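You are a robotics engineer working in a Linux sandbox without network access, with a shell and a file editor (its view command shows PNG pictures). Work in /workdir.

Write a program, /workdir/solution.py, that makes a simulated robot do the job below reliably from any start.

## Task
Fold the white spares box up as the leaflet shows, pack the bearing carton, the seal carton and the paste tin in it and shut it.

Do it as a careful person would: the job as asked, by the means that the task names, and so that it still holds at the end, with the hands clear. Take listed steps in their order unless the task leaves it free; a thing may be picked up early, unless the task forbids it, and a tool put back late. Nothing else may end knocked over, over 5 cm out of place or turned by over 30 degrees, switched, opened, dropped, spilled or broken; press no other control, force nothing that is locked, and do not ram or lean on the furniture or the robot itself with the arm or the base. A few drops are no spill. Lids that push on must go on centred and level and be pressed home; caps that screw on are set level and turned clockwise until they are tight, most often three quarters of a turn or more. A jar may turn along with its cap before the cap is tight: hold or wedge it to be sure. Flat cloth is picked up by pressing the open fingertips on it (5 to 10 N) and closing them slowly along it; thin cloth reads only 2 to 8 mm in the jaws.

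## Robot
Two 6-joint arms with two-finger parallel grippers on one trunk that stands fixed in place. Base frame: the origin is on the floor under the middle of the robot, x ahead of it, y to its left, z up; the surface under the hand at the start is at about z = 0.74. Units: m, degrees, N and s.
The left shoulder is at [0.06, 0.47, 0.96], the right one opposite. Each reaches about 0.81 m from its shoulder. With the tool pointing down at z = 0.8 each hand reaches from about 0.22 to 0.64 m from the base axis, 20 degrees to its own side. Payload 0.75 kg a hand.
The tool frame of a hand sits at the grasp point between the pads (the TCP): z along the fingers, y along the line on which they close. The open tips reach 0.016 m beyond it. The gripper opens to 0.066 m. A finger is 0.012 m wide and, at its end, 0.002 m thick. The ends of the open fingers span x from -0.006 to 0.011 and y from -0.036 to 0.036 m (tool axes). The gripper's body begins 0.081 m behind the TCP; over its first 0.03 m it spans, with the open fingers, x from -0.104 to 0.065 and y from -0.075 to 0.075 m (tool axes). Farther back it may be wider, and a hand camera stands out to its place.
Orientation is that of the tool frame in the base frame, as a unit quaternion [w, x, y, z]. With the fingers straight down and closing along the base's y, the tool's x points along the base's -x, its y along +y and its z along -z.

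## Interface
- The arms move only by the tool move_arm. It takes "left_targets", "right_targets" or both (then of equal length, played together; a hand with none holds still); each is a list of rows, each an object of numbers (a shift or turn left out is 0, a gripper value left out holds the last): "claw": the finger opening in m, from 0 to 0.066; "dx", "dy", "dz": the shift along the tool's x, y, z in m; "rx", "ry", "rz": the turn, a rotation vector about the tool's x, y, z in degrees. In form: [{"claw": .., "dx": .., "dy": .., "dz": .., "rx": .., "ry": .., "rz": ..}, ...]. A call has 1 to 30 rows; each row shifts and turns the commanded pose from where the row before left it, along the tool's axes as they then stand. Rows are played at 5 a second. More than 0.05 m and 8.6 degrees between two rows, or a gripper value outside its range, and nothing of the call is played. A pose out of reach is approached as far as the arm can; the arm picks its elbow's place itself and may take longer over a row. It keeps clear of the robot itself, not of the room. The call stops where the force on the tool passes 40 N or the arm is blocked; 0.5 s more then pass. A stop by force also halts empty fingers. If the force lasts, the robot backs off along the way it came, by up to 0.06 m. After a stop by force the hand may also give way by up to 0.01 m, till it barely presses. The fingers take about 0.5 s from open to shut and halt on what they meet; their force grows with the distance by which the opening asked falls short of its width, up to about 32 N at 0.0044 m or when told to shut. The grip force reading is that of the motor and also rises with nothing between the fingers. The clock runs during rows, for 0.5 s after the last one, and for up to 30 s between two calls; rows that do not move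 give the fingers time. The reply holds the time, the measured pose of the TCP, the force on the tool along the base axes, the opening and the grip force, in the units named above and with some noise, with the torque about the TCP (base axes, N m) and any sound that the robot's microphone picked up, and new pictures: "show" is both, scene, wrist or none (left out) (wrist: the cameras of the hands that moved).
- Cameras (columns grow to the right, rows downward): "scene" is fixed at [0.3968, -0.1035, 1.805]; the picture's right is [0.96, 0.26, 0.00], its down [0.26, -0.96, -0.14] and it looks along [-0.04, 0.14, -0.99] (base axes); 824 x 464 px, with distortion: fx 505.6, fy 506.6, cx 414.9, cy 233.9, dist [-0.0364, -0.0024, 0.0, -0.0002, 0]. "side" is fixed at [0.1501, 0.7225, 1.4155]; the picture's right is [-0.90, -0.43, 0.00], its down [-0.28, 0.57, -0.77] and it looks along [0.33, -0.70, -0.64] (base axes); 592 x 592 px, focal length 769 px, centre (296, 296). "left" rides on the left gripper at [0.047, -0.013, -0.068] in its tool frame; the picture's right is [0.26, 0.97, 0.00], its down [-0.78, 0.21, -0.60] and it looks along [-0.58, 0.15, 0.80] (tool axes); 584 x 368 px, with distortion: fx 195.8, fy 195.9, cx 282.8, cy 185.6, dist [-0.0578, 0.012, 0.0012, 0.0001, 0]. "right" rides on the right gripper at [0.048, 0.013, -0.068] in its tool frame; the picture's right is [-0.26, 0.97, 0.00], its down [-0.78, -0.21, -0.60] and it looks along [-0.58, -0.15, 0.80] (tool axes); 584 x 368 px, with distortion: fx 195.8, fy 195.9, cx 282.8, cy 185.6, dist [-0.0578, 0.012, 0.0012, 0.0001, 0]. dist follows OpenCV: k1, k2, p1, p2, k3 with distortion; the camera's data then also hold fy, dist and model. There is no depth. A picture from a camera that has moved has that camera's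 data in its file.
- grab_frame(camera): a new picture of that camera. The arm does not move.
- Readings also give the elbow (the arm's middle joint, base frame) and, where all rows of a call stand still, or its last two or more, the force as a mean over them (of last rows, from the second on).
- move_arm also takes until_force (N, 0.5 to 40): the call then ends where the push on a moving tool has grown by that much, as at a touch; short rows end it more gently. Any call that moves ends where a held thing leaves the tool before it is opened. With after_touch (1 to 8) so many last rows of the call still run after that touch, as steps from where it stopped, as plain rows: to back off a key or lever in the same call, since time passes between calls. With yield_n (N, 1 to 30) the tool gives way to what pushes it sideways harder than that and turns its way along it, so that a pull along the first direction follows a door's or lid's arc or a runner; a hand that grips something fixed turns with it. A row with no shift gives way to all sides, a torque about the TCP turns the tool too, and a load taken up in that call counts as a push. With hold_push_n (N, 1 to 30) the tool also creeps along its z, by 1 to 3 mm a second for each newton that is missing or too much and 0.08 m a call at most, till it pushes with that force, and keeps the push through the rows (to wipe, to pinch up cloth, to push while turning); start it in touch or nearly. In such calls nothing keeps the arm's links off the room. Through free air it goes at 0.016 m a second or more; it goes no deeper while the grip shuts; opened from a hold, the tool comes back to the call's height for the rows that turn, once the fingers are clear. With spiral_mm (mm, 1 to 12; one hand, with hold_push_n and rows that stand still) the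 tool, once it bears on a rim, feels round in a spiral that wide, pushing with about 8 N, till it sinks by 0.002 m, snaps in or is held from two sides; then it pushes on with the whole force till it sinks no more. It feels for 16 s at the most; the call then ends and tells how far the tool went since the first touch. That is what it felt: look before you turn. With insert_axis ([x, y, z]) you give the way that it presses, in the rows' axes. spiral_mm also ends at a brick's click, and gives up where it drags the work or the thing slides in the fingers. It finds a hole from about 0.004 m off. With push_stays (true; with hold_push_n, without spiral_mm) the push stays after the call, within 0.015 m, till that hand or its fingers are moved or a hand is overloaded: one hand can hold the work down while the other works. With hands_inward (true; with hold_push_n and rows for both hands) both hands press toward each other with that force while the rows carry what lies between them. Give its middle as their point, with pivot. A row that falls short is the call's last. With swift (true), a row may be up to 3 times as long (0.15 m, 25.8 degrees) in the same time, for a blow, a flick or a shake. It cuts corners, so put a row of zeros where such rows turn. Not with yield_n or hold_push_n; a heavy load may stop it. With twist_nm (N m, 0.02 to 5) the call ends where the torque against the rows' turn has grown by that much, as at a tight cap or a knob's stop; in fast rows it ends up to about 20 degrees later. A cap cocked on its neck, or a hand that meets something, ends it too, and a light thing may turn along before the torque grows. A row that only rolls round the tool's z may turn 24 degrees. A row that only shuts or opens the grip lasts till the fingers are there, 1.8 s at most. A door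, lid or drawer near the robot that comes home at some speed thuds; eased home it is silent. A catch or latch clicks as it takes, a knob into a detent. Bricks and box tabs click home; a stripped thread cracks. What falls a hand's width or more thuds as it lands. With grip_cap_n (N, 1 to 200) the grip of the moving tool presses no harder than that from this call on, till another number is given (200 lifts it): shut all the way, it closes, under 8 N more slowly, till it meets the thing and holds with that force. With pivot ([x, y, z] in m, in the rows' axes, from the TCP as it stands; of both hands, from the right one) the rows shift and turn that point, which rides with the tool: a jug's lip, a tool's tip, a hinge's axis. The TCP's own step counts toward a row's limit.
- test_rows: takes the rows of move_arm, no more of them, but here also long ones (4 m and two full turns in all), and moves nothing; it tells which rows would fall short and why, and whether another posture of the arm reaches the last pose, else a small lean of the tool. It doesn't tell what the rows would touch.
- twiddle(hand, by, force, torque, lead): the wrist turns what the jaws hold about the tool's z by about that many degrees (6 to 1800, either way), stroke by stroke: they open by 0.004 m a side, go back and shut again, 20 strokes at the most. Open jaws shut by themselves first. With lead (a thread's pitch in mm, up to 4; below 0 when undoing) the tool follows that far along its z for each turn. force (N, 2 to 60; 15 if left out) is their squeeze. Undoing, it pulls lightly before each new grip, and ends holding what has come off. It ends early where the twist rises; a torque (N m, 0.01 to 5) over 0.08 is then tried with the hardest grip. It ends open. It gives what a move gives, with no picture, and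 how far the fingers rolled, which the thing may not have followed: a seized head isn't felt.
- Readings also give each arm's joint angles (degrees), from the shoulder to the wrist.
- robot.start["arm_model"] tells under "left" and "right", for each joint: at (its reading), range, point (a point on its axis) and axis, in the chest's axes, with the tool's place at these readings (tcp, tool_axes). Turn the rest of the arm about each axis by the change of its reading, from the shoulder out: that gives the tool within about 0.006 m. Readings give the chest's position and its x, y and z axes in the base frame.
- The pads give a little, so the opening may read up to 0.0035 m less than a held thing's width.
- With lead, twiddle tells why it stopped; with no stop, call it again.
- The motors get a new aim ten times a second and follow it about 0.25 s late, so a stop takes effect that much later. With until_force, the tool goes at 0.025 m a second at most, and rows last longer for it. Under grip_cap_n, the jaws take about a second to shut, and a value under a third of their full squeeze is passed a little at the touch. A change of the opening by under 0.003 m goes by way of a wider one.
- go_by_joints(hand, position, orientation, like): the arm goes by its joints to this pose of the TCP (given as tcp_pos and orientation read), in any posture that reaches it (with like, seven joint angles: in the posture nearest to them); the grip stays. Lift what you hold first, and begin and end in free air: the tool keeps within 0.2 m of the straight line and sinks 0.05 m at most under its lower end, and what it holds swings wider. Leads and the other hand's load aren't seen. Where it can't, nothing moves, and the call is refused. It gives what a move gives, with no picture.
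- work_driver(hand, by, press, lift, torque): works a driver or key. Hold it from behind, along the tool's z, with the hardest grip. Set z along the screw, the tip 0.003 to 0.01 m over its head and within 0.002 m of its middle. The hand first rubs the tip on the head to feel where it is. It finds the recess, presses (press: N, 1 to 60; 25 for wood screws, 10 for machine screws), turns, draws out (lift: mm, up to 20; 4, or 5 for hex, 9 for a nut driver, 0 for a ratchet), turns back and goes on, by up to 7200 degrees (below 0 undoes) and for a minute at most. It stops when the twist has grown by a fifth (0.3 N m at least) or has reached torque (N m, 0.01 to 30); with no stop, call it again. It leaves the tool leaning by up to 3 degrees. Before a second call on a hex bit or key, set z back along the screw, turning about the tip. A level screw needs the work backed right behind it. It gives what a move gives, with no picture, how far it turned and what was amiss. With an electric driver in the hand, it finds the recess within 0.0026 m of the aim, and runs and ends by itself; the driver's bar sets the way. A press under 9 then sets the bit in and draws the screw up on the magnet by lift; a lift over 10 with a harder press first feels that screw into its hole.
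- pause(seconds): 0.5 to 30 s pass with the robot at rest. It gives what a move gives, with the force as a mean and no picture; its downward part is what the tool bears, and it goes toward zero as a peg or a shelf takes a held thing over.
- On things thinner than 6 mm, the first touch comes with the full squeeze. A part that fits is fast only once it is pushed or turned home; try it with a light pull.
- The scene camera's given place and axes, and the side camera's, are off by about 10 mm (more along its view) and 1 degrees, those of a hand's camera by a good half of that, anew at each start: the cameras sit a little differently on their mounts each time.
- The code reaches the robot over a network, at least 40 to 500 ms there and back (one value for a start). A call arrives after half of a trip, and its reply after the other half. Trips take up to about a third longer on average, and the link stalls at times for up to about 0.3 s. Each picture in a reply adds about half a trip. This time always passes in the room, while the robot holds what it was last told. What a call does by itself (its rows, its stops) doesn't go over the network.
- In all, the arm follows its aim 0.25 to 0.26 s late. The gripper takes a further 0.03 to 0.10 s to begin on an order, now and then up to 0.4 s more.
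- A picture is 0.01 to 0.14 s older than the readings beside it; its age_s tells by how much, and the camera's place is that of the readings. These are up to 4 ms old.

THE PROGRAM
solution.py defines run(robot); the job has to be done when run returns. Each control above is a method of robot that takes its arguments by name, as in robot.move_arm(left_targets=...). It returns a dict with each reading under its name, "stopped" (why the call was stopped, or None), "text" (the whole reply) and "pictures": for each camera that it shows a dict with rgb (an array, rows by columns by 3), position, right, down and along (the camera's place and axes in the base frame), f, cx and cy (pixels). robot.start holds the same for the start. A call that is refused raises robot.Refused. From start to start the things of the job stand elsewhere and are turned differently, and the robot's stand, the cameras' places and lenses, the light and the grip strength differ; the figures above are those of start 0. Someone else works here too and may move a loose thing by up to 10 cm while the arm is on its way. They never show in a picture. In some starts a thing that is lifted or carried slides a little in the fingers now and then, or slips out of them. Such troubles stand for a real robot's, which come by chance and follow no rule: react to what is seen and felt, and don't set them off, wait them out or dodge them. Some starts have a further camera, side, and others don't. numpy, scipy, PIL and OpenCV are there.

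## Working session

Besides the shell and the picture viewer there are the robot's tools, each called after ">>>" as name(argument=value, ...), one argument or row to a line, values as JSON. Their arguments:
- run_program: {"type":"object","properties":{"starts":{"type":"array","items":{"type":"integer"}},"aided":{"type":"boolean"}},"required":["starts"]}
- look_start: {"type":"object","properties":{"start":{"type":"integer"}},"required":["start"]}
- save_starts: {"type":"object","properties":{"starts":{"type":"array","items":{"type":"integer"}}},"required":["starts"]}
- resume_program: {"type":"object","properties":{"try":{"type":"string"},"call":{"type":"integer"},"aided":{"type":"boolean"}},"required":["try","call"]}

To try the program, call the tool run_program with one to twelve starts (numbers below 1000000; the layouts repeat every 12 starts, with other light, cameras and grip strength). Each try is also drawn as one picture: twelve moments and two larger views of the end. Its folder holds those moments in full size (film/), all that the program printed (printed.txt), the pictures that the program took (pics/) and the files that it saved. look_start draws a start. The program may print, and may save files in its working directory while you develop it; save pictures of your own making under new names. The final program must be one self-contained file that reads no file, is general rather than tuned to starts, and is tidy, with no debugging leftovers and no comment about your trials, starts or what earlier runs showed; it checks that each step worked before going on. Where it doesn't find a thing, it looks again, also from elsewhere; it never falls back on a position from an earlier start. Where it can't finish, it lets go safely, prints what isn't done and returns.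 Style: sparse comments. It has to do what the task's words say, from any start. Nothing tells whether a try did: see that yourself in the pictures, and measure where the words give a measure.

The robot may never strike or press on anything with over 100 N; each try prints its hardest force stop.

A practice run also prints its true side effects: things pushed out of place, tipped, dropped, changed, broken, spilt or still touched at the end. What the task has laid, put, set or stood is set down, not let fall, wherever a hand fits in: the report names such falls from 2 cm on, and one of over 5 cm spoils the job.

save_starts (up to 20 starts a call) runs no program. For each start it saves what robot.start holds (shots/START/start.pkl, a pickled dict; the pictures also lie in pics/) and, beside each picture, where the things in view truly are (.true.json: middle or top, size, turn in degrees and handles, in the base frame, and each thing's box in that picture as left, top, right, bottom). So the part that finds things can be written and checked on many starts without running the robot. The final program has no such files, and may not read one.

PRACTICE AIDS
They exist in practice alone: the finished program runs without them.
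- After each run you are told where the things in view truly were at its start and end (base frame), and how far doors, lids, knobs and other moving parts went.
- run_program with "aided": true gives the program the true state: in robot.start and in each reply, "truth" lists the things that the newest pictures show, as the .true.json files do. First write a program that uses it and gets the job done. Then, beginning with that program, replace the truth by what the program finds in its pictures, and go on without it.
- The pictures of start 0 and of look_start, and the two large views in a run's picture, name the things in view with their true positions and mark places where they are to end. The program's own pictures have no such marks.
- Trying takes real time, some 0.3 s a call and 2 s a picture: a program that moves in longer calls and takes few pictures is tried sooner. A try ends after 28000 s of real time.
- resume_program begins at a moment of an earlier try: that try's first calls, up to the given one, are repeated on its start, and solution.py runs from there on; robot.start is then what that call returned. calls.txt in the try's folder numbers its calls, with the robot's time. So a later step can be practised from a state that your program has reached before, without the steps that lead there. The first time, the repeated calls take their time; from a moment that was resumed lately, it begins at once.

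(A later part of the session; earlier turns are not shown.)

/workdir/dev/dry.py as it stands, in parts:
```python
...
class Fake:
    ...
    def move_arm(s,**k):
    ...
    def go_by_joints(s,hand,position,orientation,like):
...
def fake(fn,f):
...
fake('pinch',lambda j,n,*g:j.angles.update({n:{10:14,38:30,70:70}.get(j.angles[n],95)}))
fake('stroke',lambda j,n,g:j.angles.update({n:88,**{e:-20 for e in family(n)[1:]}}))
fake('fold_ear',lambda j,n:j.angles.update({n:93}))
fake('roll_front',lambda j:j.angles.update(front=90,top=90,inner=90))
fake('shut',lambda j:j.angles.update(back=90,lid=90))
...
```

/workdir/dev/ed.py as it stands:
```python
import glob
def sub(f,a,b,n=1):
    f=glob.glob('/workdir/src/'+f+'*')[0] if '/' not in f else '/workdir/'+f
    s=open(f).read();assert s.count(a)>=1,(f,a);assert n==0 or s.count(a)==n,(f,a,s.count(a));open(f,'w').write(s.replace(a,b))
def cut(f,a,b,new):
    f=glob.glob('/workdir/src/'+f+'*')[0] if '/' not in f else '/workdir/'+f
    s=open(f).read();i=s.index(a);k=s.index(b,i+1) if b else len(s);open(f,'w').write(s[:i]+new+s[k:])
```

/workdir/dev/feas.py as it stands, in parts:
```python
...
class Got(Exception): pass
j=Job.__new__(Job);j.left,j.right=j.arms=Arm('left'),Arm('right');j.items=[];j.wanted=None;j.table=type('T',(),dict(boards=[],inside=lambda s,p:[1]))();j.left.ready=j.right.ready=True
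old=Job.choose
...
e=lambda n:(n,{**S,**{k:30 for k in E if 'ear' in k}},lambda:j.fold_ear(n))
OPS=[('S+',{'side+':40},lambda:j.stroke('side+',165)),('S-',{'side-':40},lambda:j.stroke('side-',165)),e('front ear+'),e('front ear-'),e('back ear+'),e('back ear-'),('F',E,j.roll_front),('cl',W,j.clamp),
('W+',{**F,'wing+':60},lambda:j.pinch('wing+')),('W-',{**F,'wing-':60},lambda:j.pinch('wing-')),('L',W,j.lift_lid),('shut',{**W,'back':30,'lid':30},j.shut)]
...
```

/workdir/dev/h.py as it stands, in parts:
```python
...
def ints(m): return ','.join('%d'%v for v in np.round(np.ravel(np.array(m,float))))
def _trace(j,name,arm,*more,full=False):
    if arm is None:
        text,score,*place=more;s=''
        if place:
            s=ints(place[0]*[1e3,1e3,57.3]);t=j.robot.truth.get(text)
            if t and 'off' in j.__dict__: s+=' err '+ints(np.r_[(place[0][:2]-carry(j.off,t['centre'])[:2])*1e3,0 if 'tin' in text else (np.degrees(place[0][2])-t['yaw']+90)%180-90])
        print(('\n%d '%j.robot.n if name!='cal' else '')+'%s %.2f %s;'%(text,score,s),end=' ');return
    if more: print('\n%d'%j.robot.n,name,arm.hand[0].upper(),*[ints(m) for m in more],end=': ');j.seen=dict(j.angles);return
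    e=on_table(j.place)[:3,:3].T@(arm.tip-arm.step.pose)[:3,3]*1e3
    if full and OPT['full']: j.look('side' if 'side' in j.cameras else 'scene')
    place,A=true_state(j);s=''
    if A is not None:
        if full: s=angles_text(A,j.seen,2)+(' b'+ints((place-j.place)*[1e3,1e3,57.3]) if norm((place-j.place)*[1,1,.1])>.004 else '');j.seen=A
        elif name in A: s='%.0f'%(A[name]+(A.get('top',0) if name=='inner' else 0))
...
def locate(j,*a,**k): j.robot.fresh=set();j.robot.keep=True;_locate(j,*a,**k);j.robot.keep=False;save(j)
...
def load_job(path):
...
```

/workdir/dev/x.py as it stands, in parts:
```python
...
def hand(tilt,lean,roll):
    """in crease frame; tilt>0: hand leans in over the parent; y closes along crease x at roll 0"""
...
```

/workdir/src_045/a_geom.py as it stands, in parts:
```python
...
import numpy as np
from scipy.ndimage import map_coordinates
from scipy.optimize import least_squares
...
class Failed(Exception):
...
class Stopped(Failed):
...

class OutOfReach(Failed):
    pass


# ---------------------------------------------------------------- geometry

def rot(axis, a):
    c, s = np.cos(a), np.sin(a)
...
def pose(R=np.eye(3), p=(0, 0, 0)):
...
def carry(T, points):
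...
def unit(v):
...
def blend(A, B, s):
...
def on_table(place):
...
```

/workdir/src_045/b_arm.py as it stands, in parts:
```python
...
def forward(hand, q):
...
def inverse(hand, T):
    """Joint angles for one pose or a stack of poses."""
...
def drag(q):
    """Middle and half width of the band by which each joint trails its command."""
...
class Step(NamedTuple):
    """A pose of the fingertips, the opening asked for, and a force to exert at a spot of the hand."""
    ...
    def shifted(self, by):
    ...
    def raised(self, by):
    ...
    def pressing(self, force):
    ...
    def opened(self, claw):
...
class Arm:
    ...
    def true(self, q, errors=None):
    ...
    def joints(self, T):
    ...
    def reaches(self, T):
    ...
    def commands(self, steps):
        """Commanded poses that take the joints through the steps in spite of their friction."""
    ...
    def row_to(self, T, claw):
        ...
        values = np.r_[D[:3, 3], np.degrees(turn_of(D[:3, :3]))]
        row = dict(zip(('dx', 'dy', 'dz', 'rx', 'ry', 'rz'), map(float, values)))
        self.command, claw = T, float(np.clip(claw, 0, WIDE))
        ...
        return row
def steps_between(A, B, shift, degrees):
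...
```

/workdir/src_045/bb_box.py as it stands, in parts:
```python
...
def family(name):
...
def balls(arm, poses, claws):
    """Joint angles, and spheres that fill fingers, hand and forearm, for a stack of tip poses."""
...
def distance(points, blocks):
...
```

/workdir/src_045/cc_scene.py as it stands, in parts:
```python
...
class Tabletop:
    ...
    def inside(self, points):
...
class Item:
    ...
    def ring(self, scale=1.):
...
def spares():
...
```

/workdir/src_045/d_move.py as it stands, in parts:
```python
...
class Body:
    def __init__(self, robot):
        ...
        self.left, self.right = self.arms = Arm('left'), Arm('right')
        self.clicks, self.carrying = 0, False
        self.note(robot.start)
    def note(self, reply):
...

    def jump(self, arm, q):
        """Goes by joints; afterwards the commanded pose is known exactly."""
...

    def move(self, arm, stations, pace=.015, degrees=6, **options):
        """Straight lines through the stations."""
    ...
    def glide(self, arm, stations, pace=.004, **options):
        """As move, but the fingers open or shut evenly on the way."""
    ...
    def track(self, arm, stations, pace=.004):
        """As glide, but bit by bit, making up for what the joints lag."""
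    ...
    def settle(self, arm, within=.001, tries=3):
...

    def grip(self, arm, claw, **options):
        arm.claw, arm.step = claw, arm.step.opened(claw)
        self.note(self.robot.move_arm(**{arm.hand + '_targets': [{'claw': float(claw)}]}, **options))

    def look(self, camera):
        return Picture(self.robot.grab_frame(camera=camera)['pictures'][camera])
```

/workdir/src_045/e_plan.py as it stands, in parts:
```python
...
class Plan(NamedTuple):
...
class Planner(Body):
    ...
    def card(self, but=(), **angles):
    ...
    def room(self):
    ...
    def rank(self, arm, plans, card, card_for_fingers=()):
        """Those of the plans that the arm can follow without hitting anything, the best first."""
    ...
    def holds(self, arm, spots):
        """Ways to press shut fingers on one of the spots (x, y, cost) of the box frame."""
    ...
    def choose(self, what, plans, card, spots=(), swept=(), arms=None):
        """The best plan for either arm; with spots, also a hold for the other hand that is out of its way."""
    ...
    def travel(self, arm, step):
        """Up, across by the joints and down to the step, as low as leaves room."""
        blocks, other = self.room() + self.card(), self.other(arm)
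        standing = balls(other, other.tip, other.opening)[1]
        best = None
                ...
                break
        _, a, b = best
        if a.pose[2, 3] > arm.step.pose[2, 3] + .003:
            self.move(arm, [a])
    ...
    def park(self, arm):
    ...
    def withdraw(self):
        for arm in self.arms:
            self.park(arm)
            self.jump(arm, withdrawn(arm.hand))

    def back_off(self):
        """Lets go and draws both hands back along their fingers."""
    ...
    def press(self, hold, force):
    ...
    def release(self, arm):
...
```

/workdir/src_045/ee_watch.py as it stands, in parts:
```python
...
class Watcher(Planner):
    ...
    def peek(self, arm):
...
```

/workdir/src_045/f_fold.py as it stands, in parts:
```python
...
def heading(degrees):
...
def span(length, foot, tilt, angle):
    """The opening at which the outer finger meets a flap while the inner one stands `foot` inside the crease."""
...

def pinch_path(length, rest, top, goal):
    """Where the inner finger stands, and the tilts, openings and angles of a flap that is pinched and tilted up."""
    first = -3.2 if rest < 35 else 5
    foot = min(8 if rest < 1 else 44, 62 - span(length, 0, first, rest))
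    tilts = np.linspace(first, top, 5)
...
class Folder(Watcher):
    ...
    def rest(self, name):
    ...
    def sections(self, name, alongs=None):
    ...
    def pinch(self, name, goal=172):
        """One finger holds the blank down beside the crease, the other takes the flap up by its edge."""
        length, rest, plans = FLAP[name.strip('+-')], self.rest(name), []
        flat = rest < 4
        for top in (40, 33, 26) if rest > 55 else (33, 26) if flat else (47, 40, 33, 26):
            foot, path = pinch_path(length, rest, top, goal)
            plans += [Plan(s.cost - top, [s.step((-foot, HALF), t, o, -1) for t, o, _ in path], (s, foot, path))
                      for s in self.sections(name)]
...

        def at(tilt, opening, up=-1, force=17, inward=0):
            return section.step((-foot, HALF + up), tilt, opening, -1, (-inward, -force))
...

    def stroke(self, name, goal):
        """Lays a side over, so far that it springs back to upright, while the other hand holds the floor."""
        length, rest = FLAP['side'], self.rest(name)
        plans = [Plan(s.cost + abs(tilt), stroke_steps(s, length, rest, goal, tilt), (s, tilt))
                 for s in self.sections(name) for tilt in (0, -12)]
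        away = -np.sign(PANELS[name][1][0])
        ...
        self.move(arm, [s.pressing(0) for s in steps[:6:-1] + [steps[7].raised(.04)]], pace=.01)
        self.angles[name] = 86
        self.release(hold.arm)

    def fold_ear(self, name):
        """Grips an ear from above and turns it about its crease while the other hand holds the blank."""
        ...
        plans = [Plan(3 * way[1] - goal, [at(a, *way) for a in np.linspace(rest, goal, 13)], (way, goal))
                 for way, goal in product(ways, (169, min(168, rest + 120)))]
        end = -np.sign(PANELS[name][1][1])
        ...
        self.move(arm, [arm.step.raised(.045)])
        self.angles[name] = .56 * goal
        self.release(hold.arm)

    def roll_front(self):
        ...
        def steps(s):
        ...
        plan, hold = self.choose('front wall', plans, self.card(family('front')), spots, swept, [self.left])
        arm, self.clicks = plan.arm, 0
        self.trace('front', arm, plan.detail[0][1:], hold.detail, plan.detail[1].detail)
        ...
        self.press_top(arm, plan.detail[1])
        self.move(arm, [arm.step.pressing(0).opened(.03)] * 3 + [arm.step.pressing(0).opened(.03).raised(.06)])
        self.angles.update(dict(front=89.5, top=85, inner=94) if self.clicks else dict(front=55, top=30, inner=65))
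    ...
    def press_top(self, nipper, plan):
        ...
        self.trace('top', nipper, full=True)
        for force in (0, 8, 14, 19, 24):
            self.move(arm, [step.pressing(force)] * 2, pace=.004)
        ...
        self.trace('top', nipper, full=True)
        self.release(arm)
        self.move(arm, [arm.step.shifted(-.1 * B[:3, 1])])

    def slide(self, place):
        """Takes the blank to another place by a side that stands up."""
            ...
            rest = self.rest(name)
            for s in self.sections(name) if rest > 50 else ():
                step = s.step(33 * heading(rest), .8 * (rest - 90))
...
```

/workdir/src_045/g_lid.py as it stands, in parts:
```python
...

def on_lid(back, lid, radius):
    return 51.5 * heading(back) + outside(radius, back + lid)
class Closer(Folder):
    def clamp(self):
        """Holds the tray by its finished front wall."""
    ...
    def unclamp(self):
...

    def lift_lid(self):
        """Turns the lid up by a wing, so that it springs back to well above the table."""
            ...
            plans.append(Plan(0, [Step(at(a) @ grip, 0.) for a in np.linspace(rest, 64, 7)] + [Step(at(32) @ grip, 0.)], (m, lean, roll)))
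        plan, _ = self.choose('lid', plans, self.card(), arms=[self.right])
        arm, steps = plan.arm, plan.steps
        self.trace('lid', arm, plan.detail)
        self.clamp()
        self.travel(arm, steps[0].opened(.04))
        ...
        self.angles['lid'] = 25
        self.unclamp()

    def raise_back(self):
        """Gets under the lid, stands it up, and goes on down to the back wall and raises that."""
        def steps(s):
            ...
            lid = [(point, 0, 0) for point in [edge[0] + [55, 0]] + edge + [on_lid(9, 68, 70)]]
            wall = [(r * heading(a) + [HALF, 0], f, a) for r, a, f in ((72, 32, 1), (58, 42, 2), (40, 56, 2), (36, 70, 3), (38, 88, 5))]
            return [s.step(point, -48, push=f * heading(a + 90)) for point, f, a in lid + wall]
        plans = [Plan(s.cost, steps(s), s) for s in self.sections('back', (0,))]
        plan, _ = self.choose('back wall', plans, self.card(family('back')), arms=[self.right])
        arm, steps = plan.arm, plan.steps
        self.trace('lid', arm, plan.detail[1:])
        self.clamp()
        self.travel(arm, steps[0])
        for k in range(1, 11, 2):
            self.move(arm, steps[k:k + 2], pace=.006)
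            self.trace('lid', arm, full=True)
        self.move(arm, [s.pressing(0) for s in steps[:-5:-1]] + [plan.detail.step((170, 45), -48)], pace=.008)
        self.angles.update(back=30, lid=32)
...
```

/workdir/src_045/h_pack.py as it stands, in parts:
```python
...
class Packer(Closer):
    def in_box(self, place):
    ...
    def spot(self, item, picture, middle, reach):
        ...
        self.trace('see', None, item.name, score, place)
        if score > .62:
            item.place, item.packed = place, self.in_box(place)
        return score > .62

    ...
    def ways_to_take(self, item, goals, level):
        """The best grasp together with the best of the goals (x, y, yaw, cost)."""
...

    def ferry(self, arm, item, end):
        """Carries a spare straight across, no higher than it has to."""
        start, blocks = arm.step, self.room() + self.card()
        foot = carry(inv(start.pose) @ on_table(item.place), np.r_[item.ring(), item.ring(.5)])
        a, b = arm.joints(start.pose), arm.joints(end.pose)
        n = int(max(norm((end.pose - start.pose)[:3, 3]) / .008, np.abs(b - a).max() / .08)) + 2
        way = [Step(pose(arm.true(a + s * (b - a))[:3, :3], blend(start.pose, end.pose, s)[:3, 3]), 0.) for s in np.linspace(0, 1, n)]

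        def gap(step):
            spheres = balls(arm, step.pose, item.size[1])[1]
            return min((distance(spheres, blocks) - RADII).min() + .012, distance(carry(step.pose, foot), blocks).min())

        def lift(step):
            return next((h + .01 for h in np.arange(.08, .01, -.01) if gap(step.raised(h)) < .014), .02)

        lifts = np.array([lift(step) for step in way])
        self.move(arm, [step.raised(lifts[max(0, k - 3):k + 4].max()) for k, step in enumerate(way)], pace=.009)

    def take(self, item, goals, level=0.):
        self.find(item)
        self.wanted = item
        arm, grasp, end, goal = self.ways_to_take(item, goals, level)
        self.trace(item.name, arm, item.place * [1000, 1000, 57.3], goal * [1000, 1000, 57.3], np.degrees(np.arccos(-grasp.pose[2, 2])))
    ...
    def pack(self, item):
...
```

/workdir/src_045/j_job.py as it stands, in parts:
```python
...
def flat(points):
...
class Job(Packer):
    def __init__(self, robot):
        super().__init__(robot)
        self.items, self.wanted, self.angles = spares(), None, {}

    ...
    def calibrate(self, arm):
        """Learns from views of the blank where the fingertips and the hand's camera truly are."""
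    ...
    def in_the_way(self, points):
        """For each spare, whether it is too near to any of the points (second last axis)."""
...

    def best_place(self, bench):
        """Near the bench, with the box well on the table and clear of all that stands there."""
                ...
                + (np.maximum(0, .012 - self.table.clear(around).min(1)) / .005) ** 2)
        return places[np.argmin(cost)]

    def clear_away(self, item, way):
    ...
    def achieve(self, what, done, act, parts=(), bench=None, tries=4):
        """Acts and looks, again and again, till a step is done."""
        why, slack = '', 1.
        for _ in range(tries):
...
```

```bash
cd /workdir && dev/py - <<'EOF'
from ed import *
sub('a_g','''class OutOfReach(Failed):
    pass
''','''class OutOfReach(Failed):
    pass


class Rehearsed(Exception):
    pass
''')
cut('d_m','    def jump(','    def move(','''    def go(self, arm, T):
        """Goes by joints; afterwards the commanded pose is known exactly."""
        x, y, z, w = Rotation.from_matrix(T[:3, :3]).as_quat()
        like = np.degrees(inverse(arm.hand, T))
        like[[0, 3, 5]] *= -SIDE[arm.hand]
        reply = self.note(self.robot.go_by_joints(hand=arm.hand, position=T[:3, 3].tolist(),
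                                                  orientation=[float(v) for v in (w, x, y, z)],
                                                  like=np.insert(like, 2, 0).tolist()))
        arm.command = T
        return reply['stopped']

    def jump(self, arm, q):
        stopped = self.go(arm, forward(arm.hand, q - drag(q)[0]))
        if stopped:
            self.give_up([arm], stopped)
        arm.step, arm.way, arm.trim = Step(arm.true(q), arm.claw), np.zeros(6), np.zeros(6)

    def give_up(self, arms, why):
        for arm in arms:
            arm.command, arm.at_rest = forward(arm.hand, arm.q - drag(arm.q)[0]), False
            arm.step, arm.way, arm.trim = Step(arm.tip, arm.claw), np.zeros(6), np.zeros(6)
        raise Stopped('an arm was ' + why.split(';')[0].split(' (the readings')[0])

    def send(self, aims, **options):
        """aims: for each row, the commanded pose and the opening of each arm that moves."""
        while aims:
            targets = {arm.hand + '_targets': [arm.row_to(*a[arm]) for a in aims[:30]] for arm in aims[0]}
            stopped = self.note(self.robot.move_arm(**targets, **options))['stopped']
            if not stopped:
                aims = aims[30:]
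            elif 'left the tool' not in stopped or self.carrying:
                self.give_up(aims[0], stopped)
            else:
                # Card that slides in the fingers ends the call, but is no mishap.
                row = re.search(r'row (\\d+)', stopped)
                aims = aims[min(int(row[1]) if row else 30, len(aims)) - 1:]
                for arm in self.arms:
                    if arm in aims[0] or arm.hand + ' hand' in stopped:
                        self.go(arm, aims[0][arm][0] if arm in aims[0] else arm.command)
                for arm in aims[0]:
                    arm.claw = -1

    def play(self, paths, **options):
        """paths: for each arm that moves, equally many steps."""
        poses = {arm: [arm.command] + arm.commands(steps) for arm, steps in paths.items()}
        aims = []
        for arm in paths:
            arm.at_rest = False
        for k in range(len(next(iter(paths.values())))):
            n = max(steps_between(p[k], p[k + 1], .04, 7.5) for p in poses.values())
            aims += [{arm: (blend(p[k], p[k + 1], i / n), paths[arm][k].claw) for arm, p in poses.items()}
                     for i in range(1, n + 1)]
        self.send(aims, **options)

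''')
cut('d_m','    def grip(','    def look(','''    def grip(self, arm, claw, **options):
        arm.claw, arm.step = -1, arm.step.opened(claw)
        self.send([{arm: (arm.command, claw)}], **options)

''')
sub('b_a',"row = dict(zip(('dx', 'dy', 'dz', 'rx', 'ry', 'rz'), map(float, values)))","row = dict(zip(('dx', 'dy', 'dz', 'rx', 'ry', 'rz'), map(float, values.round(9))))")
sub('e_p','''        blocks, other = self.room() + self.card(), self.other(arm)
''','''        if self.rehearsing:
            raise Rehearsed
        blocks, other = self.room() + self.card(), self.other(arm)
''')
sub('e_p','''        _, a, b = best
''','''        gap, a, b = best
        self.trace('gap', arm, gap)
''')
sub('d_m',"self.clicks, self.carrying = 0, False","self.clicks, self.carrying, self.rehearsing = 0, False, False")
sub('dev/h.py',"def _trace(j,name,arm,*more,full=False):\n","def _trace(j,name,arm,*more,full=False):\n    if name=='gap':\n        if more[0]<.003: print('!GAP%s%d'%(arm.hand[0],more[0]*1e3),end=' ')\n        return\n")
# pinch
sub('f_','def pinch_path(length, rest, top, goal):','def pinch_path(length, rest, top, goal, foot):')
sub('f_','foot = min(8 if rest < 1 else 44, 62','foot = min(foot, 62')
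cut('f_','        flat = rest < 4','            plans += [Plan(s.cost - top','''        firm = self.firm = rest < 3.5 or (rest < 11 and not self.firm)
        for top in (40, 33, 26) if rest > 55 else (33, 26) if firm else (47, 40, 33, 26):
            foot, path = pinch_path(length, rest, top, goal, 8 if firm else 44)
''')
cut('f_','        def at(tilt, opening, up=-1','    def stroke(','''        def at(tilt, opening, up=-1, force=17, inward=0, out=0):
            return section.step((out - foot, HALF + up), tilt, opening, -1, (-inward, -force))

        def nip(tilt, opening, squeeze=8 if rest < 25 else 5):
            return at(tilt, opening, force=force, inward=4).opened((opening - squeeze) * MM)

        first, width, _ = path[0]
        wide, force, out = min(66, width + 4), 17, 4 * (rest > 8)
        self.travel(arm, at(first, wide, 12 + length * heading(rest)[1], 0, out=out))
        self.peek(arm)
        self.move(arm, [at(first, wide, 2, 0, out=out), at(first, wide, force=0), at(first, wide)], pace=.005)
        self.move(arm, [nip(first, width).pressing(17)] * 4 + [nip(first, width)] * 2,
                  grip_cap_n=12 if firm else 5.5 if rest < 25 else 7)
        self.trace(name, arm)
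        for k in range(4):
            (t0, o0, a0), (t1, o1, _) = path[k:k + 2]
            force -= np.clip(norm(arm.force) - 28, 0, 3)
            n = int(max((t1 - t0) / (1 if firm else 2), (o0 - o1) / 2)) + 1
            self.move(arm, [nip(t, o) for t, o in np.linspace((t0, o0), (t1, o1), n + 1)[1:]],
                      grip_cap_n=12 if firm else 5.5 if a0 < 35 else 7)
            self.trace(name, arm)
        top, last, _ = path[-1]
        if last + 3 < arm.opening / MM < span(length, foot, top, top + 52):
            self.move(arm, [nip(top, o, 2.5) for o in np.arange(last, arm.opening / MM, 3.05)[::-1]], grip_cap_n=200)
            self.trace(name, arm)
        self.move(arm, [arm.step._replace(push=.65 * arm.step.push)] * 2)
        back = [at(t, min(66, o + 2), 0, 9, 1) for t, o, _ in path[4:0:-1]] + [at(first, 66, 4, 0)]
        self.glide(arm, back[:1], pace=.008)
        self.glide(arm, back[1:], pace=.008, grip_cap_n=200)
        self.angles[name] = min(90, 2 * rest + 10)

''')
sub('f_','''        self.angles[name] = 86
        self.release(hold.arm)''','''        self.angles[name] = 86
        self.park(arm)
        self.release(hold.arm)''')
sub('f_','''        self.angles[name] = .56 * goal
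        self.release(hold.arm)''','''        self.angles[name] = .56 * goal
        self.park(arm)
        self.release(hold.arm)''')
sub('f_','def stroke(self, name, goal):','def stroke(self, name):')
sub('f_',"""        length, rest = FLAP['side'], self.rest(name)
""","""        length, rest = FLAP['side'], self.rest(name)
        goal = 162 if rest < 75 else 166
""")
sub('f_',"product(ways, (169, min(168, rest + 120)))","product(ways, np.minimum([169, 168, 167], rest + np.array([250, 120, 75])))")
# front
sub('f_',"arm, self.clicks = plan.arm, 0","arm, self.clicks = plan.arm, 0")
cut('f_','        for force in (0, 8, 14, 19, 24):','        self.release(arm)\n        self.move(arm, [arm.step.shifted(-.1','''        for force in (0, 8, 14, 19, 23, 26, 29, 32):
            if norm(arm.force) < 32:
                self.move(arm, [step.pressing(force)] * 2, pace=.004)
            self.trace('top', arm, full=True)
            if force > 20 and self.clicks < 2:
                self.grip(nipper, .013)
                self.trace('top', nipper, full=True)
                self.grip(nipper, .007)
                self.trace('top', nipper, full=True)
            if self.clicks > 1:
                break
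        self.move(nipper, [nipper.step.pressing(0).opened(.03)] * 3)
        self.trace('top', nipper, full=True)
        if norm(arm.force) < 30:
            self.move(arm, [arm.step._replace(push=arm.step.push - 4 * UP)] * 4)
        self.trace('top', arm, full=True)
''')
sub('f_',"self.move(arm, [arm.step.pressing(0).opened(.03)] * 3 + [arm.step.pressing(0).opened(.03).raised(.06)])","self.move(arm, [arm.step.raised(.06)])")
# slide
cut('f_','''            for s in self.sections(name) if rest > 50''',None,'''            for s in self.sections(name) if rest > 26 else ():
                step = s.step(36 * heading(rest + .1 * (90 - rest)), max(-47, .8 * (rest - 90)))
                plans.append(Plan(s.cost - rest, [step._replace(pose=M @ step.pose) for M in motions], (s, min(45, rest) * MM)))
        plan, _ = self.choose('box', plans, [])
        arm, first, last, wide = plan.arm, plan.steps[0], plan.steps[-1], plan.detail[1]
        self.trace('slide', arm, plan.detail[0][1:], place * [1000, 1000, 57.3])
        self.travel(arm, first.opened(wide).shifted(-.035 * first.pose[:3, 2]))
        self.peek(arm)
        self.track(arm, [first.opened(wide)], pace=.009)
        self.glide(arm, [first, first, first.raised(.002)])
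        self.move(arm, [s.raised(.002) for s in plan.steps], pace=.006, degrees=2)
        self.settle(arm, .002, 2)
        self.trace('slide', arm)
        self.move(arm, [last] + [last.opened(wide)] * 3 + [last.opened(wide).shifted(-.04 * last.pose[:3, 2])])
        self.place = place


''')
# lid
cut('g_','    def clamp(','    def lift_lid','')
sub('g_','def on_lid(','''FLOOR_SPOTS = [(x, y, .2 * abs(x) + .3 * y) for x in (-20, 0, 20) for y in (-20, -5, 10)]


def on_lid(''')
sub('g_',"plan, _ = self.choose('lid', plans, self.card(), arms=[self.right])","plan, hold = self.choose('lid', plans, self.card(), FLOOR_SPOTS, self.card(lid=64), [self.right])")
sub('g_',"plan, _ = self.choose('back wall', plans, self.card(family('back')), arms=[self.right])","plan, hold = self.choose('back wall', plans, self.card(family('back')), FLOOR_SPOTS, self.card(back=90, lid=40), [self.right])")
sub('g_',"self.clamp()","self.press(hold, 18)",2)
sub('g_',"self.unclamp()","self.park(arm)\n        self.release(hold.arm)",2)
sub('g_',"self.trace('lid', arm, plan.detail)","self.trace('lid', arm, plan.detail, hold.detail)")
sub('g_',"self.trace('lid', arm, plan.detail[1:])","self.trace('lid', arm, plan.detail[1:], hold.detail)")
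sub('g_',"((72, 32, 1), (58, 42, 2), (40, 56, 2), (36, 70, 3), (38, 88, 5))","((66, 19, 1), (53, 18, 2), (45, 24, 3), (39, 45, 3), (36, 70, 3), (38, 88, 5))")
sub('g_','''        for k in range(1, 11, 2):
            self.move(arm, steps[k:k + 2], pace=.006)
            self.trace('lid', arm, full=True)
        self.move(arm, [s.pressing(0) for s in steps[:-5:-1]] + [plan.detail.step((170, 45), -48)], pace=.008)''','''        self.move(arm, steps[1:6], pace=.006)
        self.trace('lid', arm, full=True)
        for step in steps[6:]:
            self.track(arm, [step])
            self.trace('lid', arm, full=True)
        self.move(arm, [plan.detail.step((out, 38), -48) for out in (5, 60, 170)], pace=.008)''')
# job
sub('j_',"self.items, self.wanted, self.angles = spares(), None, {}","self.items, self.wanted, self.angles, self.firm = spares(), None, {}, False")
sub('j_',"def best_place(self, bench):","def best_place(self, bench, act=None):")
sub('j_',"        return places[np.argmin(cost)]\n",'''        tried = []
        for k in np.argsort(cost):
            if len(tried) < 60 and all(norm((offsets[k] - other) / [.018, .018, 5]) > 1 for other in tried):
                if act is None or all(self.feasible(act, places[k] + [u, v, 0]) for u, v in product((-.005, .005), repeat=2)):
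                    return places[k]
                tried.append(offsets[k])
        raise Failed('there is no place where the arms can get at the box')

    def feasible(self, act, place):
        was, self.place, self.rehearsing = self.place, place, True
        try:
            act()
        except (Rehearsed, OutOfReach) as outcome:
            return isinstance(outcome, Rehearsed)
        finally:
            self.place, self.rehearsing = was, False
''')
cut('j_',"        why, slack = '', 1.",None,'''        why, awkward = '', None
        for _ in range(tries):
            if done():
                return
            if bench:
                self.bring(bench, awkward)
            try:
                act()
            except OutOfReach as trouble:
                why, awkward = f' ({trouble})', act
                self.trace('see', None, 'TROUBLE ' + what + why, 0)
            except Stopped as trouble:
                why = f' ({trouble})'
                self.trace('see', None, 'TROUBLE ' + what + why, 0)
                self.back_off()
            self.locate(*parts)
        if not done():
            raise Failed(what + why)

    def bring(self, bench, act=None):
        """Slides the box to its bench, or near there to where an awkward step can be done, and clears the way first."""
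        place, within = self.best_place(bench, act), (.006, .006, 2) if act else self.benches[bench][1]

        def there():
            return norm((self.place - place) * [1, 1, 180 / np.pi] / within, np.inf) < 1 or (act and self.feasible(act, self.place))

        way = np.linspace(self.place, self.place if there() else place, 16)
        points = np.concatenate([carry(on_table(p), self.rim()) for p in way[2:]] + [carry(on_table(way[-1]), flat(FINGER_ROOM[bench]))])
        for k, item in enumerate(self.items):
            self.achieve(f'the {item.name} is in the way', lambda: not self.in_the_way(points)[k], lambda: self.clear_away(item, way))
        if not there():
            name = max(SIDES, key=self.rest) if max(map(self.rest, SIDES)) > 8 else SIDES[int(self.place[0] < .38)]
            self.achieve('no side is up', lambda: self.rest(name) > 52 or self.feasible(lambda: self.slide(place), self.place),
                         lambda: self.pinch(name), [name], tries=10)
            self.achieve('the box is not within reach', there, lambda: self.slide(place), [name])

    def fold_sides(self):
        self.bring('sides')
        if not all(arm.ready for arm in self.arms):
            for arm in self.arms:
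                self.calibrate(arm)
        for name in SIDES[::-1]:
            self.achieve('a side is flat', lambda: self.rest(name) > 11, lambda: self.pinch(name), [name], 'sides', 8)
            self.achieve('a side is not up', lambda: self.rest(name) > 82, lambda: self.stroke(name), family(name), 'sides', 6)

    def fold_ears(self):
        for name in ('front ear+', 'front ear-', 'back ear+', 'back ear-'):
            self.achieve('an ear is not in', lambda: self.rest(name) > (80 if 'front' in name else 87), lambda: self.fold_ear(name),
                         [name], 'ears', 7)

    def fold_front(self):
        self.achieve('the inner wall is flat', lambda: self.rest('inner') > 3.5, lambda: self.pinch('inner'), ['inner'], 'ears', 5)
        self.achieve('the front wall is not locked', lambda: self.rest('front') > 84 and self.clicks,
                     self.roll_front, family('front'), 'front')

    def fold_lid(self):
        for name in ('wing+', 'wing-'):
            self.achieve('a lid wing is not up', lambda: self.rest(name) > 91, lambda: self.pinch(name), [name], name, 14)
        self.achieve('the lid flap is not up', lambda: self.rest('tuck') > 55, lambda: self.pinch('tuck', 124), ['tuck'], 'lid', 10)
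        parts = ['back', 'lid']
        self.achieve('the lid is flat', lambda: self.rest('back') + self.rest('lid') > 10, self.lift_lid, parts, 'lid')
        self.achieve('the back wall is flat', lambda: self.rest('back') > 22, self.raise_back, parts, 'lid')

    def pack_all(self):
        for item in self.items[::-1]:
            self.achieve(f'the {item.name} is not packed', lambda: item.packed, lambda: self.pack(item), bench='lid', tries=6)

    def close(self):
        self.achieve('the lid is not shut', lambda: self.rest('back') > 84 and self.rest('back') + self.rest('lid') > 176,
                     self.shut, ['back', 'lid'], 'lid')
''')
sub('dev/feas.py',"('cl',W,j.clamp),","")
sub('dev/feas.py',",165)",")",2)
sub('dev/feas.py',"j.items=[];","j.items=[];j.firm=False;")
sub('dev/dry.py',"lambda j,n,g:j.angles.update({n:88,**{e:-20","lambda j,n:j.angles.update({n:88,**{e:-38")
sub('dev/dry.py',"fake('roll_front',lambda j:j.angles.update(front=90,top=90,inner=90))","fake('roll_front',lambda j:(j.angles.update(front=90,top=90,inner=90),setattr(j,'clicks',2)))")
EOF
(dev/py dev/dry.py 045_start20/0025 > /tmp/a.txt 2>&1 &  dev/py dev/dry.py 045_start13/0075 > /tmp/b.txt 2>&1; wait); cut -c1-150 /tmp/a.txt | grep -v "^[0-9]* \(wing\|tuck\)";  cut -c1-150 /tmp/b.txt | grep -v "^[0-9]* \(wing\|tuck\)"
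```

```text
## fold_sides t=0 
3 bearing carton R 457,14,236 624,-230,536 24: => 385,-271,-33 
32 seal carton R 509,-47,-6 624,-150,24 32: => 385,-271,-33 
57 paste tin R 372,-24,0 704,-198,270 40: => 385,-271,-33 
81 side- R 0,0,1 8 33,55,42: => 385,-271,-33 
101 side- R 0,0,1 15 47,50,78: => 385,-271,-33 
123 slide R -60,20,1 380,-160,-26: 
123 slide R -60,20,1 380,-160,-26: => 380,-160,-26 
139 side+ R 0,0,-1 8 33,55,42: => 380,-160,-26 
161 side+ R -30,0,1 0 -40,60,35,-30,45: LIMIT left [-71.8  70.9  46.3 -35.6  48.9 114.5] ['<lambda>', 'g', 'stroke', 'press', 'move', 'play', 'send']
=> 380,-160,-26 
193 side- L -60,20,1 -12 0,-60,8,-90,0: => 380,-160,-26 
## fold_ears t=413 
220 front ear+ R 50,4,1 82 -65,165,46,-60,135: => 380,-160,-26 
246 front ear- R 50,4,-1 169 -65,165,46,-60,-135: => 380,-160,-26 
270 back ear+ R 0,0,1 169 -40,110,22,-30,0: => 380,-160,-26 
296 back ear- R 0,0,-1 82 -40,110,22,-30,0: => 380,-160,-26 
## fold_front t=654 
322 inner L 0,-30,1 8 26,57,34: => 380,-160,-26 
344 front L 35,-20,1 30,-20,22,60,-135 70,-35,17,90: 
360 top R 80: => 380,-160,-26 
## fold_lid t=791 
481 slide R 0,0,1 425,-120,-10: => 425,-120,-10 
643 lid R -1,46,1 -20,-5,35,0,-135: => 425,-120,-10 
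667 TROUBLE the back wall is flat (no arm can get at the back wall) 0.00 ; => 425,-120,-10 
FAILED fold_lid: there is no place where the arms can get at the box n=673 t=1357 real=45 cpu=45 Sn88 Sf88 Efn93 Eff93 Ebn93 Ebf93 F90 T90 I90 L25 Wn9

## fold_sides t=0 
0 side- R 60,0,1 8 33,55,42: => 467,-48,-1 
22 side- R 60,-10,-1 15 33,55,61: => 467,-48,-1 
44 side- R 60,-10,1 21 33,20,117: => 467,-48,-1 
65 slide R 0,0,1 405,-35,3: => 405,-35,3 
80 side+ R -60,10,1 8 33,55,42: => 405,-35,3 
103 side+ R -60,20,1 0 0,60,8,30,-90: => 405,-35,3 
131 side- L -60,0,1 0 0,-60,35,90,0: => 405,-35,3 
## fold_ears t=305 
160 slide L 0,0,1 382,-25,3: => 382,-25,3 
175 front ear+ L -50,4,-1 169 -40,-110,8,-90,0: => 382,-25,3 
201 front ear- R 50,12,-1 169 50,165,22,-90,-135: => 382,-25,3 
225 back ear+ R 0,0,1 169 -40,110,8,30,-45: => 382,-25,3 
251 back ear- R 0,0,-1 82 40,110,8,-30,0: => 382,-25,3 
## fold_front t=578 
277 inner L 12,0,1 8 33,56,42: => 382,-25,3 
299 slide L 0,0,1 405,-25,3: => 405,-25,3 
314 front L -35,0,1 15,-30,46,30,0 -70,35,0,-90: 
330 top R 81: => 405,-25,3 
## fold_lid t=748 
602 lid R 1,46,1 0,-20,22,0,135: => 405,-25,3 
627 TROUBLE the back wall is flat (no arm can get at the back wall) 0.00 ; => 405,-25,3 
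633 lid R 0,0,1 0,10,35,-60,-135: 
633 lid R 0,0,1 -20,10,35,-60,-135: 
FAILED fold_lid: there is no place where the arms can get at the box n=633 t=1293 real=55 cpu=55 Sn88 Sf88 Efn93 Eff93 Ebn93 Ebf93 F90 T90 I90 L25 Wn9
```

```bash
cd /workdir && cat > /tmp/t.py <<'EOF'
from h import *
for ck in ('045_start12/0762','045_start20/0467'):
  j=load_job(ck);j.rehearsing=True;j.firm=False
  if '20' in ck: j.place=np.array([.425,-.12,-.17]);j.angles=dict(load_job('045_start12/0762').angles)
  j.angles['lid']=21
  def ch(what,plans,card,spots=(),swept=(),arms=None):
    r=j.rank(j.right,plans,card);print(len(plans),len(r),[(p.detail[1:],round(p.cost)) for p in r[:3]])
    for p in plans:
        if p.detail.lean==0:
            q,c=balls(j.right,np.array([s.pose for s in p.steps]),np.zeros(len(p.steps)));print(np.degrees(q.min(0)),np.degrees(q.max(0)),((c[:,FINGERS:,2]-RADII[FINGERS:]).min()-TABLE)*1e3)
    for sw in ((),j.card(back=90,lid=20),j.card(back=90,lid=30),swept):
        walls=[s for s in j.card()+list(sw) if s[0][2,3]>TABLE+CARD]
        H=j.rank(j.left,j.holds(j.left,[(x,y,0) for x in (-20,0,20) for y in (-20,0,20,35)]),walls,walls)
        print(len(H),sorted({h.detail[:3] for h in H}))
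    raise Rehearsed
  j.choose=ch
  try: j.raise_back()
  except Rehearsed: pass
EOF
dev/py /tmp/t.py
```

```text
18 14 [((0, 0, 1), 0), ((0, 0, -1), 0), ((0, -10, -1), 4)]
[ -1.5  24.8 103.8  67.   41.1 122.9] [ 31.1  39.  117.2  81.9  54.3 146.6] 20.46441640657426
[ -1.4  25.4 102.7  66.5  41.4 -56.2] [ 30.8  39.4 116.   80.9  54.6 -32.8] 20.46441640657426
819 [(-20, -20, 8), (-20, -20, 22), (-20, -20, 35), (-20, 0, 8), (-20, 0, 22), (-20, 0, 35), (-20, 20, 8), (-20, 20, 22), (-20, 20, 35), (-20, 35, 8), (-20, 35, 22), (-20, 35, 35), (0, -20, 8), (0, -20, 22), (0, -20, 35), (0, 0, 8), (0, 0, 22), (0, 0, 35), (0, 20, 8), (0, 20, 22), (0, 20, 35), (0, 35, 8), (0, 35, 22), (0, 35, 35), (20, -20, 22), (20, -20, 35), (20, 0, 8), (20, 0, 22), (20, 0, 35), (20, 20, 8), (20, 20, 22), (20, 35, 8), (20, 35, 22)]
149 [(-20, -20, 35), (-20, 0, 22), (-20, 0, 35), (-20, 20, 22), (-20, 20, 35), (-20, 35, 8), (-20, 35, 22), (0, -20, 22), (0, 0, 22), (0, 0, 35), (0, 20, 22), (0, 20, 35), (0, 35, 8), (0, 35, 22), (20, -20, 35), (20, 0, 22), (20, 0, 35), (20, 20, 22), (20, 35, 8), (20, 35, 22)]
41 [(-20, -20, 35), (-20, 0, 35), (-20, 20, 22), (-20, 20, 35), (-20, 35, 22), (0, 0, 35), (0, 20, 22), (0, 35, 22), (20, 0, 35), (20, 20, 22)]
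5 [(-20, 0, 35), (0, 0, 35), (20, 0, 35)]
18 3 [((0, 10, 1), 13), ((0, 20, 1), 17), ((0, 30, -1), 51)]
[-22.8  15.6 123.   67.1  39.4 110.5] [ 17.6  32.6 132.4  93.7  52.4 134.3] 20.46441640657426
[-22.7  16.2 122.   66.7  39.5 -68.6] [ 17.2  32.9 131.3  92.7  52.7 -45.1] 20.46441640657426
28 [(-20, -20, 35), (-20, 0, 35), (-20, 20, 22), (-20, 20, 35), (-20, 35, 22), (0, 0, 35), (0, 20, 35), (0, 35, 35)]
16 [(-20, 0, 35), (-20, 20, 22), (-20, 20, 35), (-20, 35, 22), (0, 0, 35), (0, 20, 35), (0, 35, 35)]
5 [(-20, 0, 35), (0, 0, 35)]
0 []
```

```bash
cd /workdir && dev/py - <<'EOF'
from ed import *
sub('g_',"for y in (-20, -5, 10)]","for y in (-10, 5, 20, 35)]")
sub('g_',"self.card(back=90, lid=40)","self.card(back=88, lid=27)")
sub('dev/h.py',"    if name=='gap':","    if j.rehearsing: return\n    if name=='gap':")
EOF
(dev/py dev/dry.py 045_start20/0467 > /tmp/a.txt 2>&1 &  dev/py dev/dry.py 045_start12/0762 > /tmp/b.txt 2>&1; wait); cut -c1-150 /tmp/a.txt | grep -v "^[0-9]* \(wing\|tuck\)";  cut -c1-150 /tmp/b.txt | grep -v "^[0-9]* \(wing\|tuck\)"
```

```text
## fold_ears t=0 
0 TROUBLE an ear is not in (no arm can get at the back ear-) 0.00 ; => 376,-170,-25 
6 slide R 0,0,1 395,-175,-26: => 395,-175,-26 
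21 back ear- R -50,12,-1 169 -40,110,35,-30,0: => 395,-175,-26 
## fold_front t=97 
47 slide R 0,0,1 375,-175,-26: => 375,-175,-26 
62 inner R 12,-10,-1 8 26,57,35: => 375,-175,-26 
83 front L 35,-20,1 30,-20,22,90,135 70,-35,9,90: 
99 top R 80: => 375,-175,-26 
## fold_lid t=262 
154 slide R 0,0,1 425,-120,-10: => 425,-120,-10 
255 lid R -1,46,1 -20,5,35,0,-135: => 425,-120,-10 
279 lid R 0,10,1 -20,5,35,0,90: => 425,-120,-10 
## pack_all t=668 
327 paste tin R 703,-199,0 418,-160,250 40: => 425,-120,-10 
354 seal carton R 619,-155,24 394,-95,-10 24: => 425,-120,-10 
381 bearing carton R 619,-231,176 464,-110,170 16: => 425,-120,-10 
## close t=804 
407 lid R -1 0,0,1: => 425,-120,-10 
DONE n=457 t=885 real=22 cpu=23 Sn88 Sf85 Efn89 Eff93 Ebn93 Ebf89 F90 T90 I90 B90 L90 Wn95 Wf95 K88

## fold_lid t=0 
0 lid R 1,46,1 0,-10,22,0,-45: => 419,-7,1 
24 lid R 0,0,1 0,5,22,-30,-90: => 419,-7,1 
## pack_all t=146 
72 paste tin L 337,238,0 420,-43,281 24: => 419,-7,1 
98 seal carton L 561,343,209 379,6,181 8: => 419,-7,1 
124 bearing carton L 416,276,332 451,15,91 16: => 419,-7,1 
## close t=291 
149 lid R -1 0,0,1: => 419,-7,1 
DONE n=199 t=371 real=8 cpu=8 Sn89 Sf89 Efn90 Eff90 Ebn90 Ebf90 F90 T78 I101 B90 L90 Wn95 Wf94 K88
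```

```bash
cd /workdir && cat > /tmp/t.py <<'EOF'
from h import *
for ck,k in (('045_start19/0896',0),('045_start12/0789',1),('045_start12/0817',0),('045_start19/0840',1)):
  j=load_job(ck);j.rehearsing=False;item=j.items[k];j.wanted=item
  def take(item,goals,level):
    arm,grasp,end,goal=j.ways_to_take(item,goals,level)
    B=inv(on_table(j.place))@end.pose
    print(ck,np.degrees(arm.joints(end.pose)),B[:3,3]*1e3,np.round(B[:3,0],2).tolist(),np.round(B[:3,2],2).tolist(),(grasp.pose[2,3]-TABLE)*1e3)
    c=balls(arm,end.pose,item.size[1])[1];d=distance(c,[s for s in j.card() if s[0][2,3]>TABLE+CARD])-RADII;print((d*1e3).round())
  j.take=take;j.find=lambda i:0;j.pack(item)
EOF
dev/py /tmp/t.py; ls runs/045_start19/pics | tr '\n' ' ' | tail -c 900
```

```text
045_start19/0896 [-53.9  55.8  59.3  18.4  57.3 120.6] [38.9 22.   7.7] [0.96, 0.0, 0.28] [0.28, -0.0, -0.96] 4.878186779084914
[ 45.  45.  45.  57.  40.  62.  42.  63.  29.  22.  18.  13.  13.  13.  19.  25.  38.  42.  60.  78.  57.  47.  50.  67.  76.  60.  50.  50.  36.  54.  62.  97. 128.
 139. 160. 187. 221. 260. 302.]
045_start12/0789 [-57.7  54.8  59.4   9.3  62.9 -60.2] [-34.  14.   7.] [-0.99, 0.0, -0.14] [0.14, -0.0, -0.99] 4.1958655048002225
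[ 31.  24.  20.  15.  15.  19.  17.  28.  48.  43.  37.  43.  25.  48.  20.  40.  57.  71.  71.  54.  47.  51.  51.  51.  50.  43.  27.  27.  88.  88.  60.  96. 129.
 145. 166. 197. 232. 272. 314.]
045_start12/0817 [-56.2  56.6  59.3  26.7  54.  111.7] [39.8 22.   8.3] [0.91, 0.0, 0.41] [0.41, 0.0, -0.91] 5.533683215378948
[ 45.  46.  48.  63.  46.  62.  51.  65.  29.  22.  18.  13.  13.  11.  18.  22.  32.  36.  56.  68.  47.  44.  47.  65.  80.  60.  56.  59.  19.  37.  57.  89. 118.
 130. 152. 184. 221. 261. 305.]
045_start19/0840 [-55.5  54.7  59.9   3.   66.4 -53.5] [-40.   14.    6.3] [-1.0, -0.0, 0.0] [-0.0, 0.0, -1.0] 3.4999999999999476
[ 31.  24.  20.  15.  15.  18.  18.  28.  42.  39.  35.  43.  25.  48.  23.  44.  57.  75.  72.  52.  45.  56.  56.  56.  52.  45.  33.  33.  71.  82.  65. 102. 135.
 147. 166. 194. 228. 267. 308.]
825_right.png 836_right.json 836_right.png 839_scene.json 839_scene.png 844_right.json 844_right.png 855_right.json 855_right.png 858_scene.json 858_scene.png 861_left.json 861_left.png 865_left.json 865_left.png 879_left.json 879_left.png 882_left.json 882_left.png 885_scene.json 885_scene.png 888_left.json 888_left.png 892_left.json 892_left.png 907_left.json 907_left.png 910_left.json 910_left.png 913_scene.json 913_scene.png 916_left.json 916_left.png 920_left.json 920_left.png 924_left.json 924_left.png 927_scene.json 927_scene.png 930_left.json 930_left.png 934_left.json 934_left.png 938_left.json 938_left.png 941_scene.json 941_scene.png 944_left.json 944_left.png 948_left.json 948_left.png 965_left.json 965_left.png 968_left.json 968_left.png 971_scene.json 971_scene.png 976_left.json 976_left.png 983_side.json 983_side.png 994_left.json 994_left.png 998_scene.json 998_scene.png 
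```

```bash
cd /workdir && dev/py - <<'EOF'
from ed import *
cut('h_p','    def ferry(','    def take(','''    def ferry(self, arm, item, end):
        """Carries a spare across, round what is tall and no higher than it has to."""
        start, blocks = arm.step, self.room() + self.card()
        foot = carry(inv(start.pose) @ on_table(item.place), np.r_[item.ring(), item.ring(.5)])
        a, b, chord = arm.joints(start.pose), arm.joints(end.pose), (end.pose - start.pose)[:3, 3]
        heights, ways = np.arange(.01, .25, .01), []
        for bulge in (0, .07, -.07, .14, -.14, .21, -.21):
            shares = np.linspace(0, 1, int(max((norm(chord) + 2 * abs(bulge)) / .008, np.abs(b - a).max() / .08)) + 2)
            aside = bulge * unit(np.cross(chord, UP))
            way = np.array([pose(arm.true(a + s * (b - a))[:3, :3], start.pose[:3, 3] + s * chord + np.sin(np.pi * s) * aside)
                            for s in shares])
            spheres = balls(arm, way, np.full(len(way), item.size[1]))[1]
            feet = np.array([carry(T, foot) for T in way])
            tight = np.array([np.minimum((distance(spheres + h * UP, blocks) - RADII).min(1) + .012,
                                         distance(feet + h * UP, blocks).min(1)) < .014 for h in heights])
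            lifts = maximum_filter1d(np.maximum((tight.T * heights).max(1) + .01, .02), 7)
            steps = [Step(T, 0.).raised(lift) for T, lift in zip(way, lifts)]
            beyond = sum(not arm.reaches(step.pose) for step in steps) + (self.table.inside(way[:, :3, 3]) < .02).sum()
            ways.append((lifts.max() + lifts.mean() + .15 * abs(bulge) + .02 * beyond, steps))
        self.move(arm, min(ways, key=lambda w: w[0])[1], pace=.009)

''')
sub('a_g','import map_coordinates','import map_coordinates, maximum_filter1d')
sub('h_p','''        if score > .62:
            item.place, item.packed = place, self.in_box(place)
        return score > .62''','''        seen = score > (.62 if reach > .04 else .5)
        if seen:
            item.place, item.packed = place, self.in_box(place)
        return seen''')
EOF
dev/py dev/dry.py 045_start23/0381 2>&1 | cut -c1-150 | grep -v "^[0-9]* \(wing\|tuck\)"
```

```text
## fold_ears t=0 
0 front ear+ R 50,4,1 83 0,165,46,-30,135: => 376,-174,-26 
30 front ear- R 0,0,-1 169 0,165,46,-60,-135: => 376,-174,-26 
54 back ear+ R 0,0,1 169 -40,110,22,0,0: => 376,-174,-26 
80 TROUBLE an ear is not in (no arm can get at the back ear-) 0.00 ; => 376,-174,-26 
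88 slide R 0,0,1 395,-175,-26: => 395,-175,-26 
103 back ear- R -50,8,-1 169 -40,110,35,-30,0: => 395,-175,-26 
## fold_front t=291 
129 slide R 0,0,1 375,-175,-26: => 375,-175,-26 
144 inner R 12,0,-1 8 26,57,34: => 375,-175,-26 
165 front L 35,-20,1 30,-20,22,90,135 70,-35,9,90: 
181 top R 80: => 375,-175,-26 
## fold_lid t=456 
237 slide R 0,0,1 425,-130,-10: => 425,-130,-10 
341 lid R 1,38,1 -20,5,35,0,-135: => 425,-130,-10 
366 lid R 0,0,-1 -20,5,35,0,90: => 425,-130,-10 
## pack_all t=857 
412 paste tin R 642,-170,0 419,-165,270 32: => 425,-130,-10 
439 seal carton R 333,-647,212 388,-109,170 0: => 425,-130,-10 
470 bearing carton R 398,-566,236 465,-115,260 0: => 425,-130,-10 
## close t=1034 
496 lid R -1 0,0,1: => 425,-130,-10 
DONE n=546 t=1116 real=39 cpu=40 Sn88 Sf85 Efn93 Eff93 Ebn93 Ebf93 F90 T90 I90 B90 L90 Wn95 Wf95 K88
```

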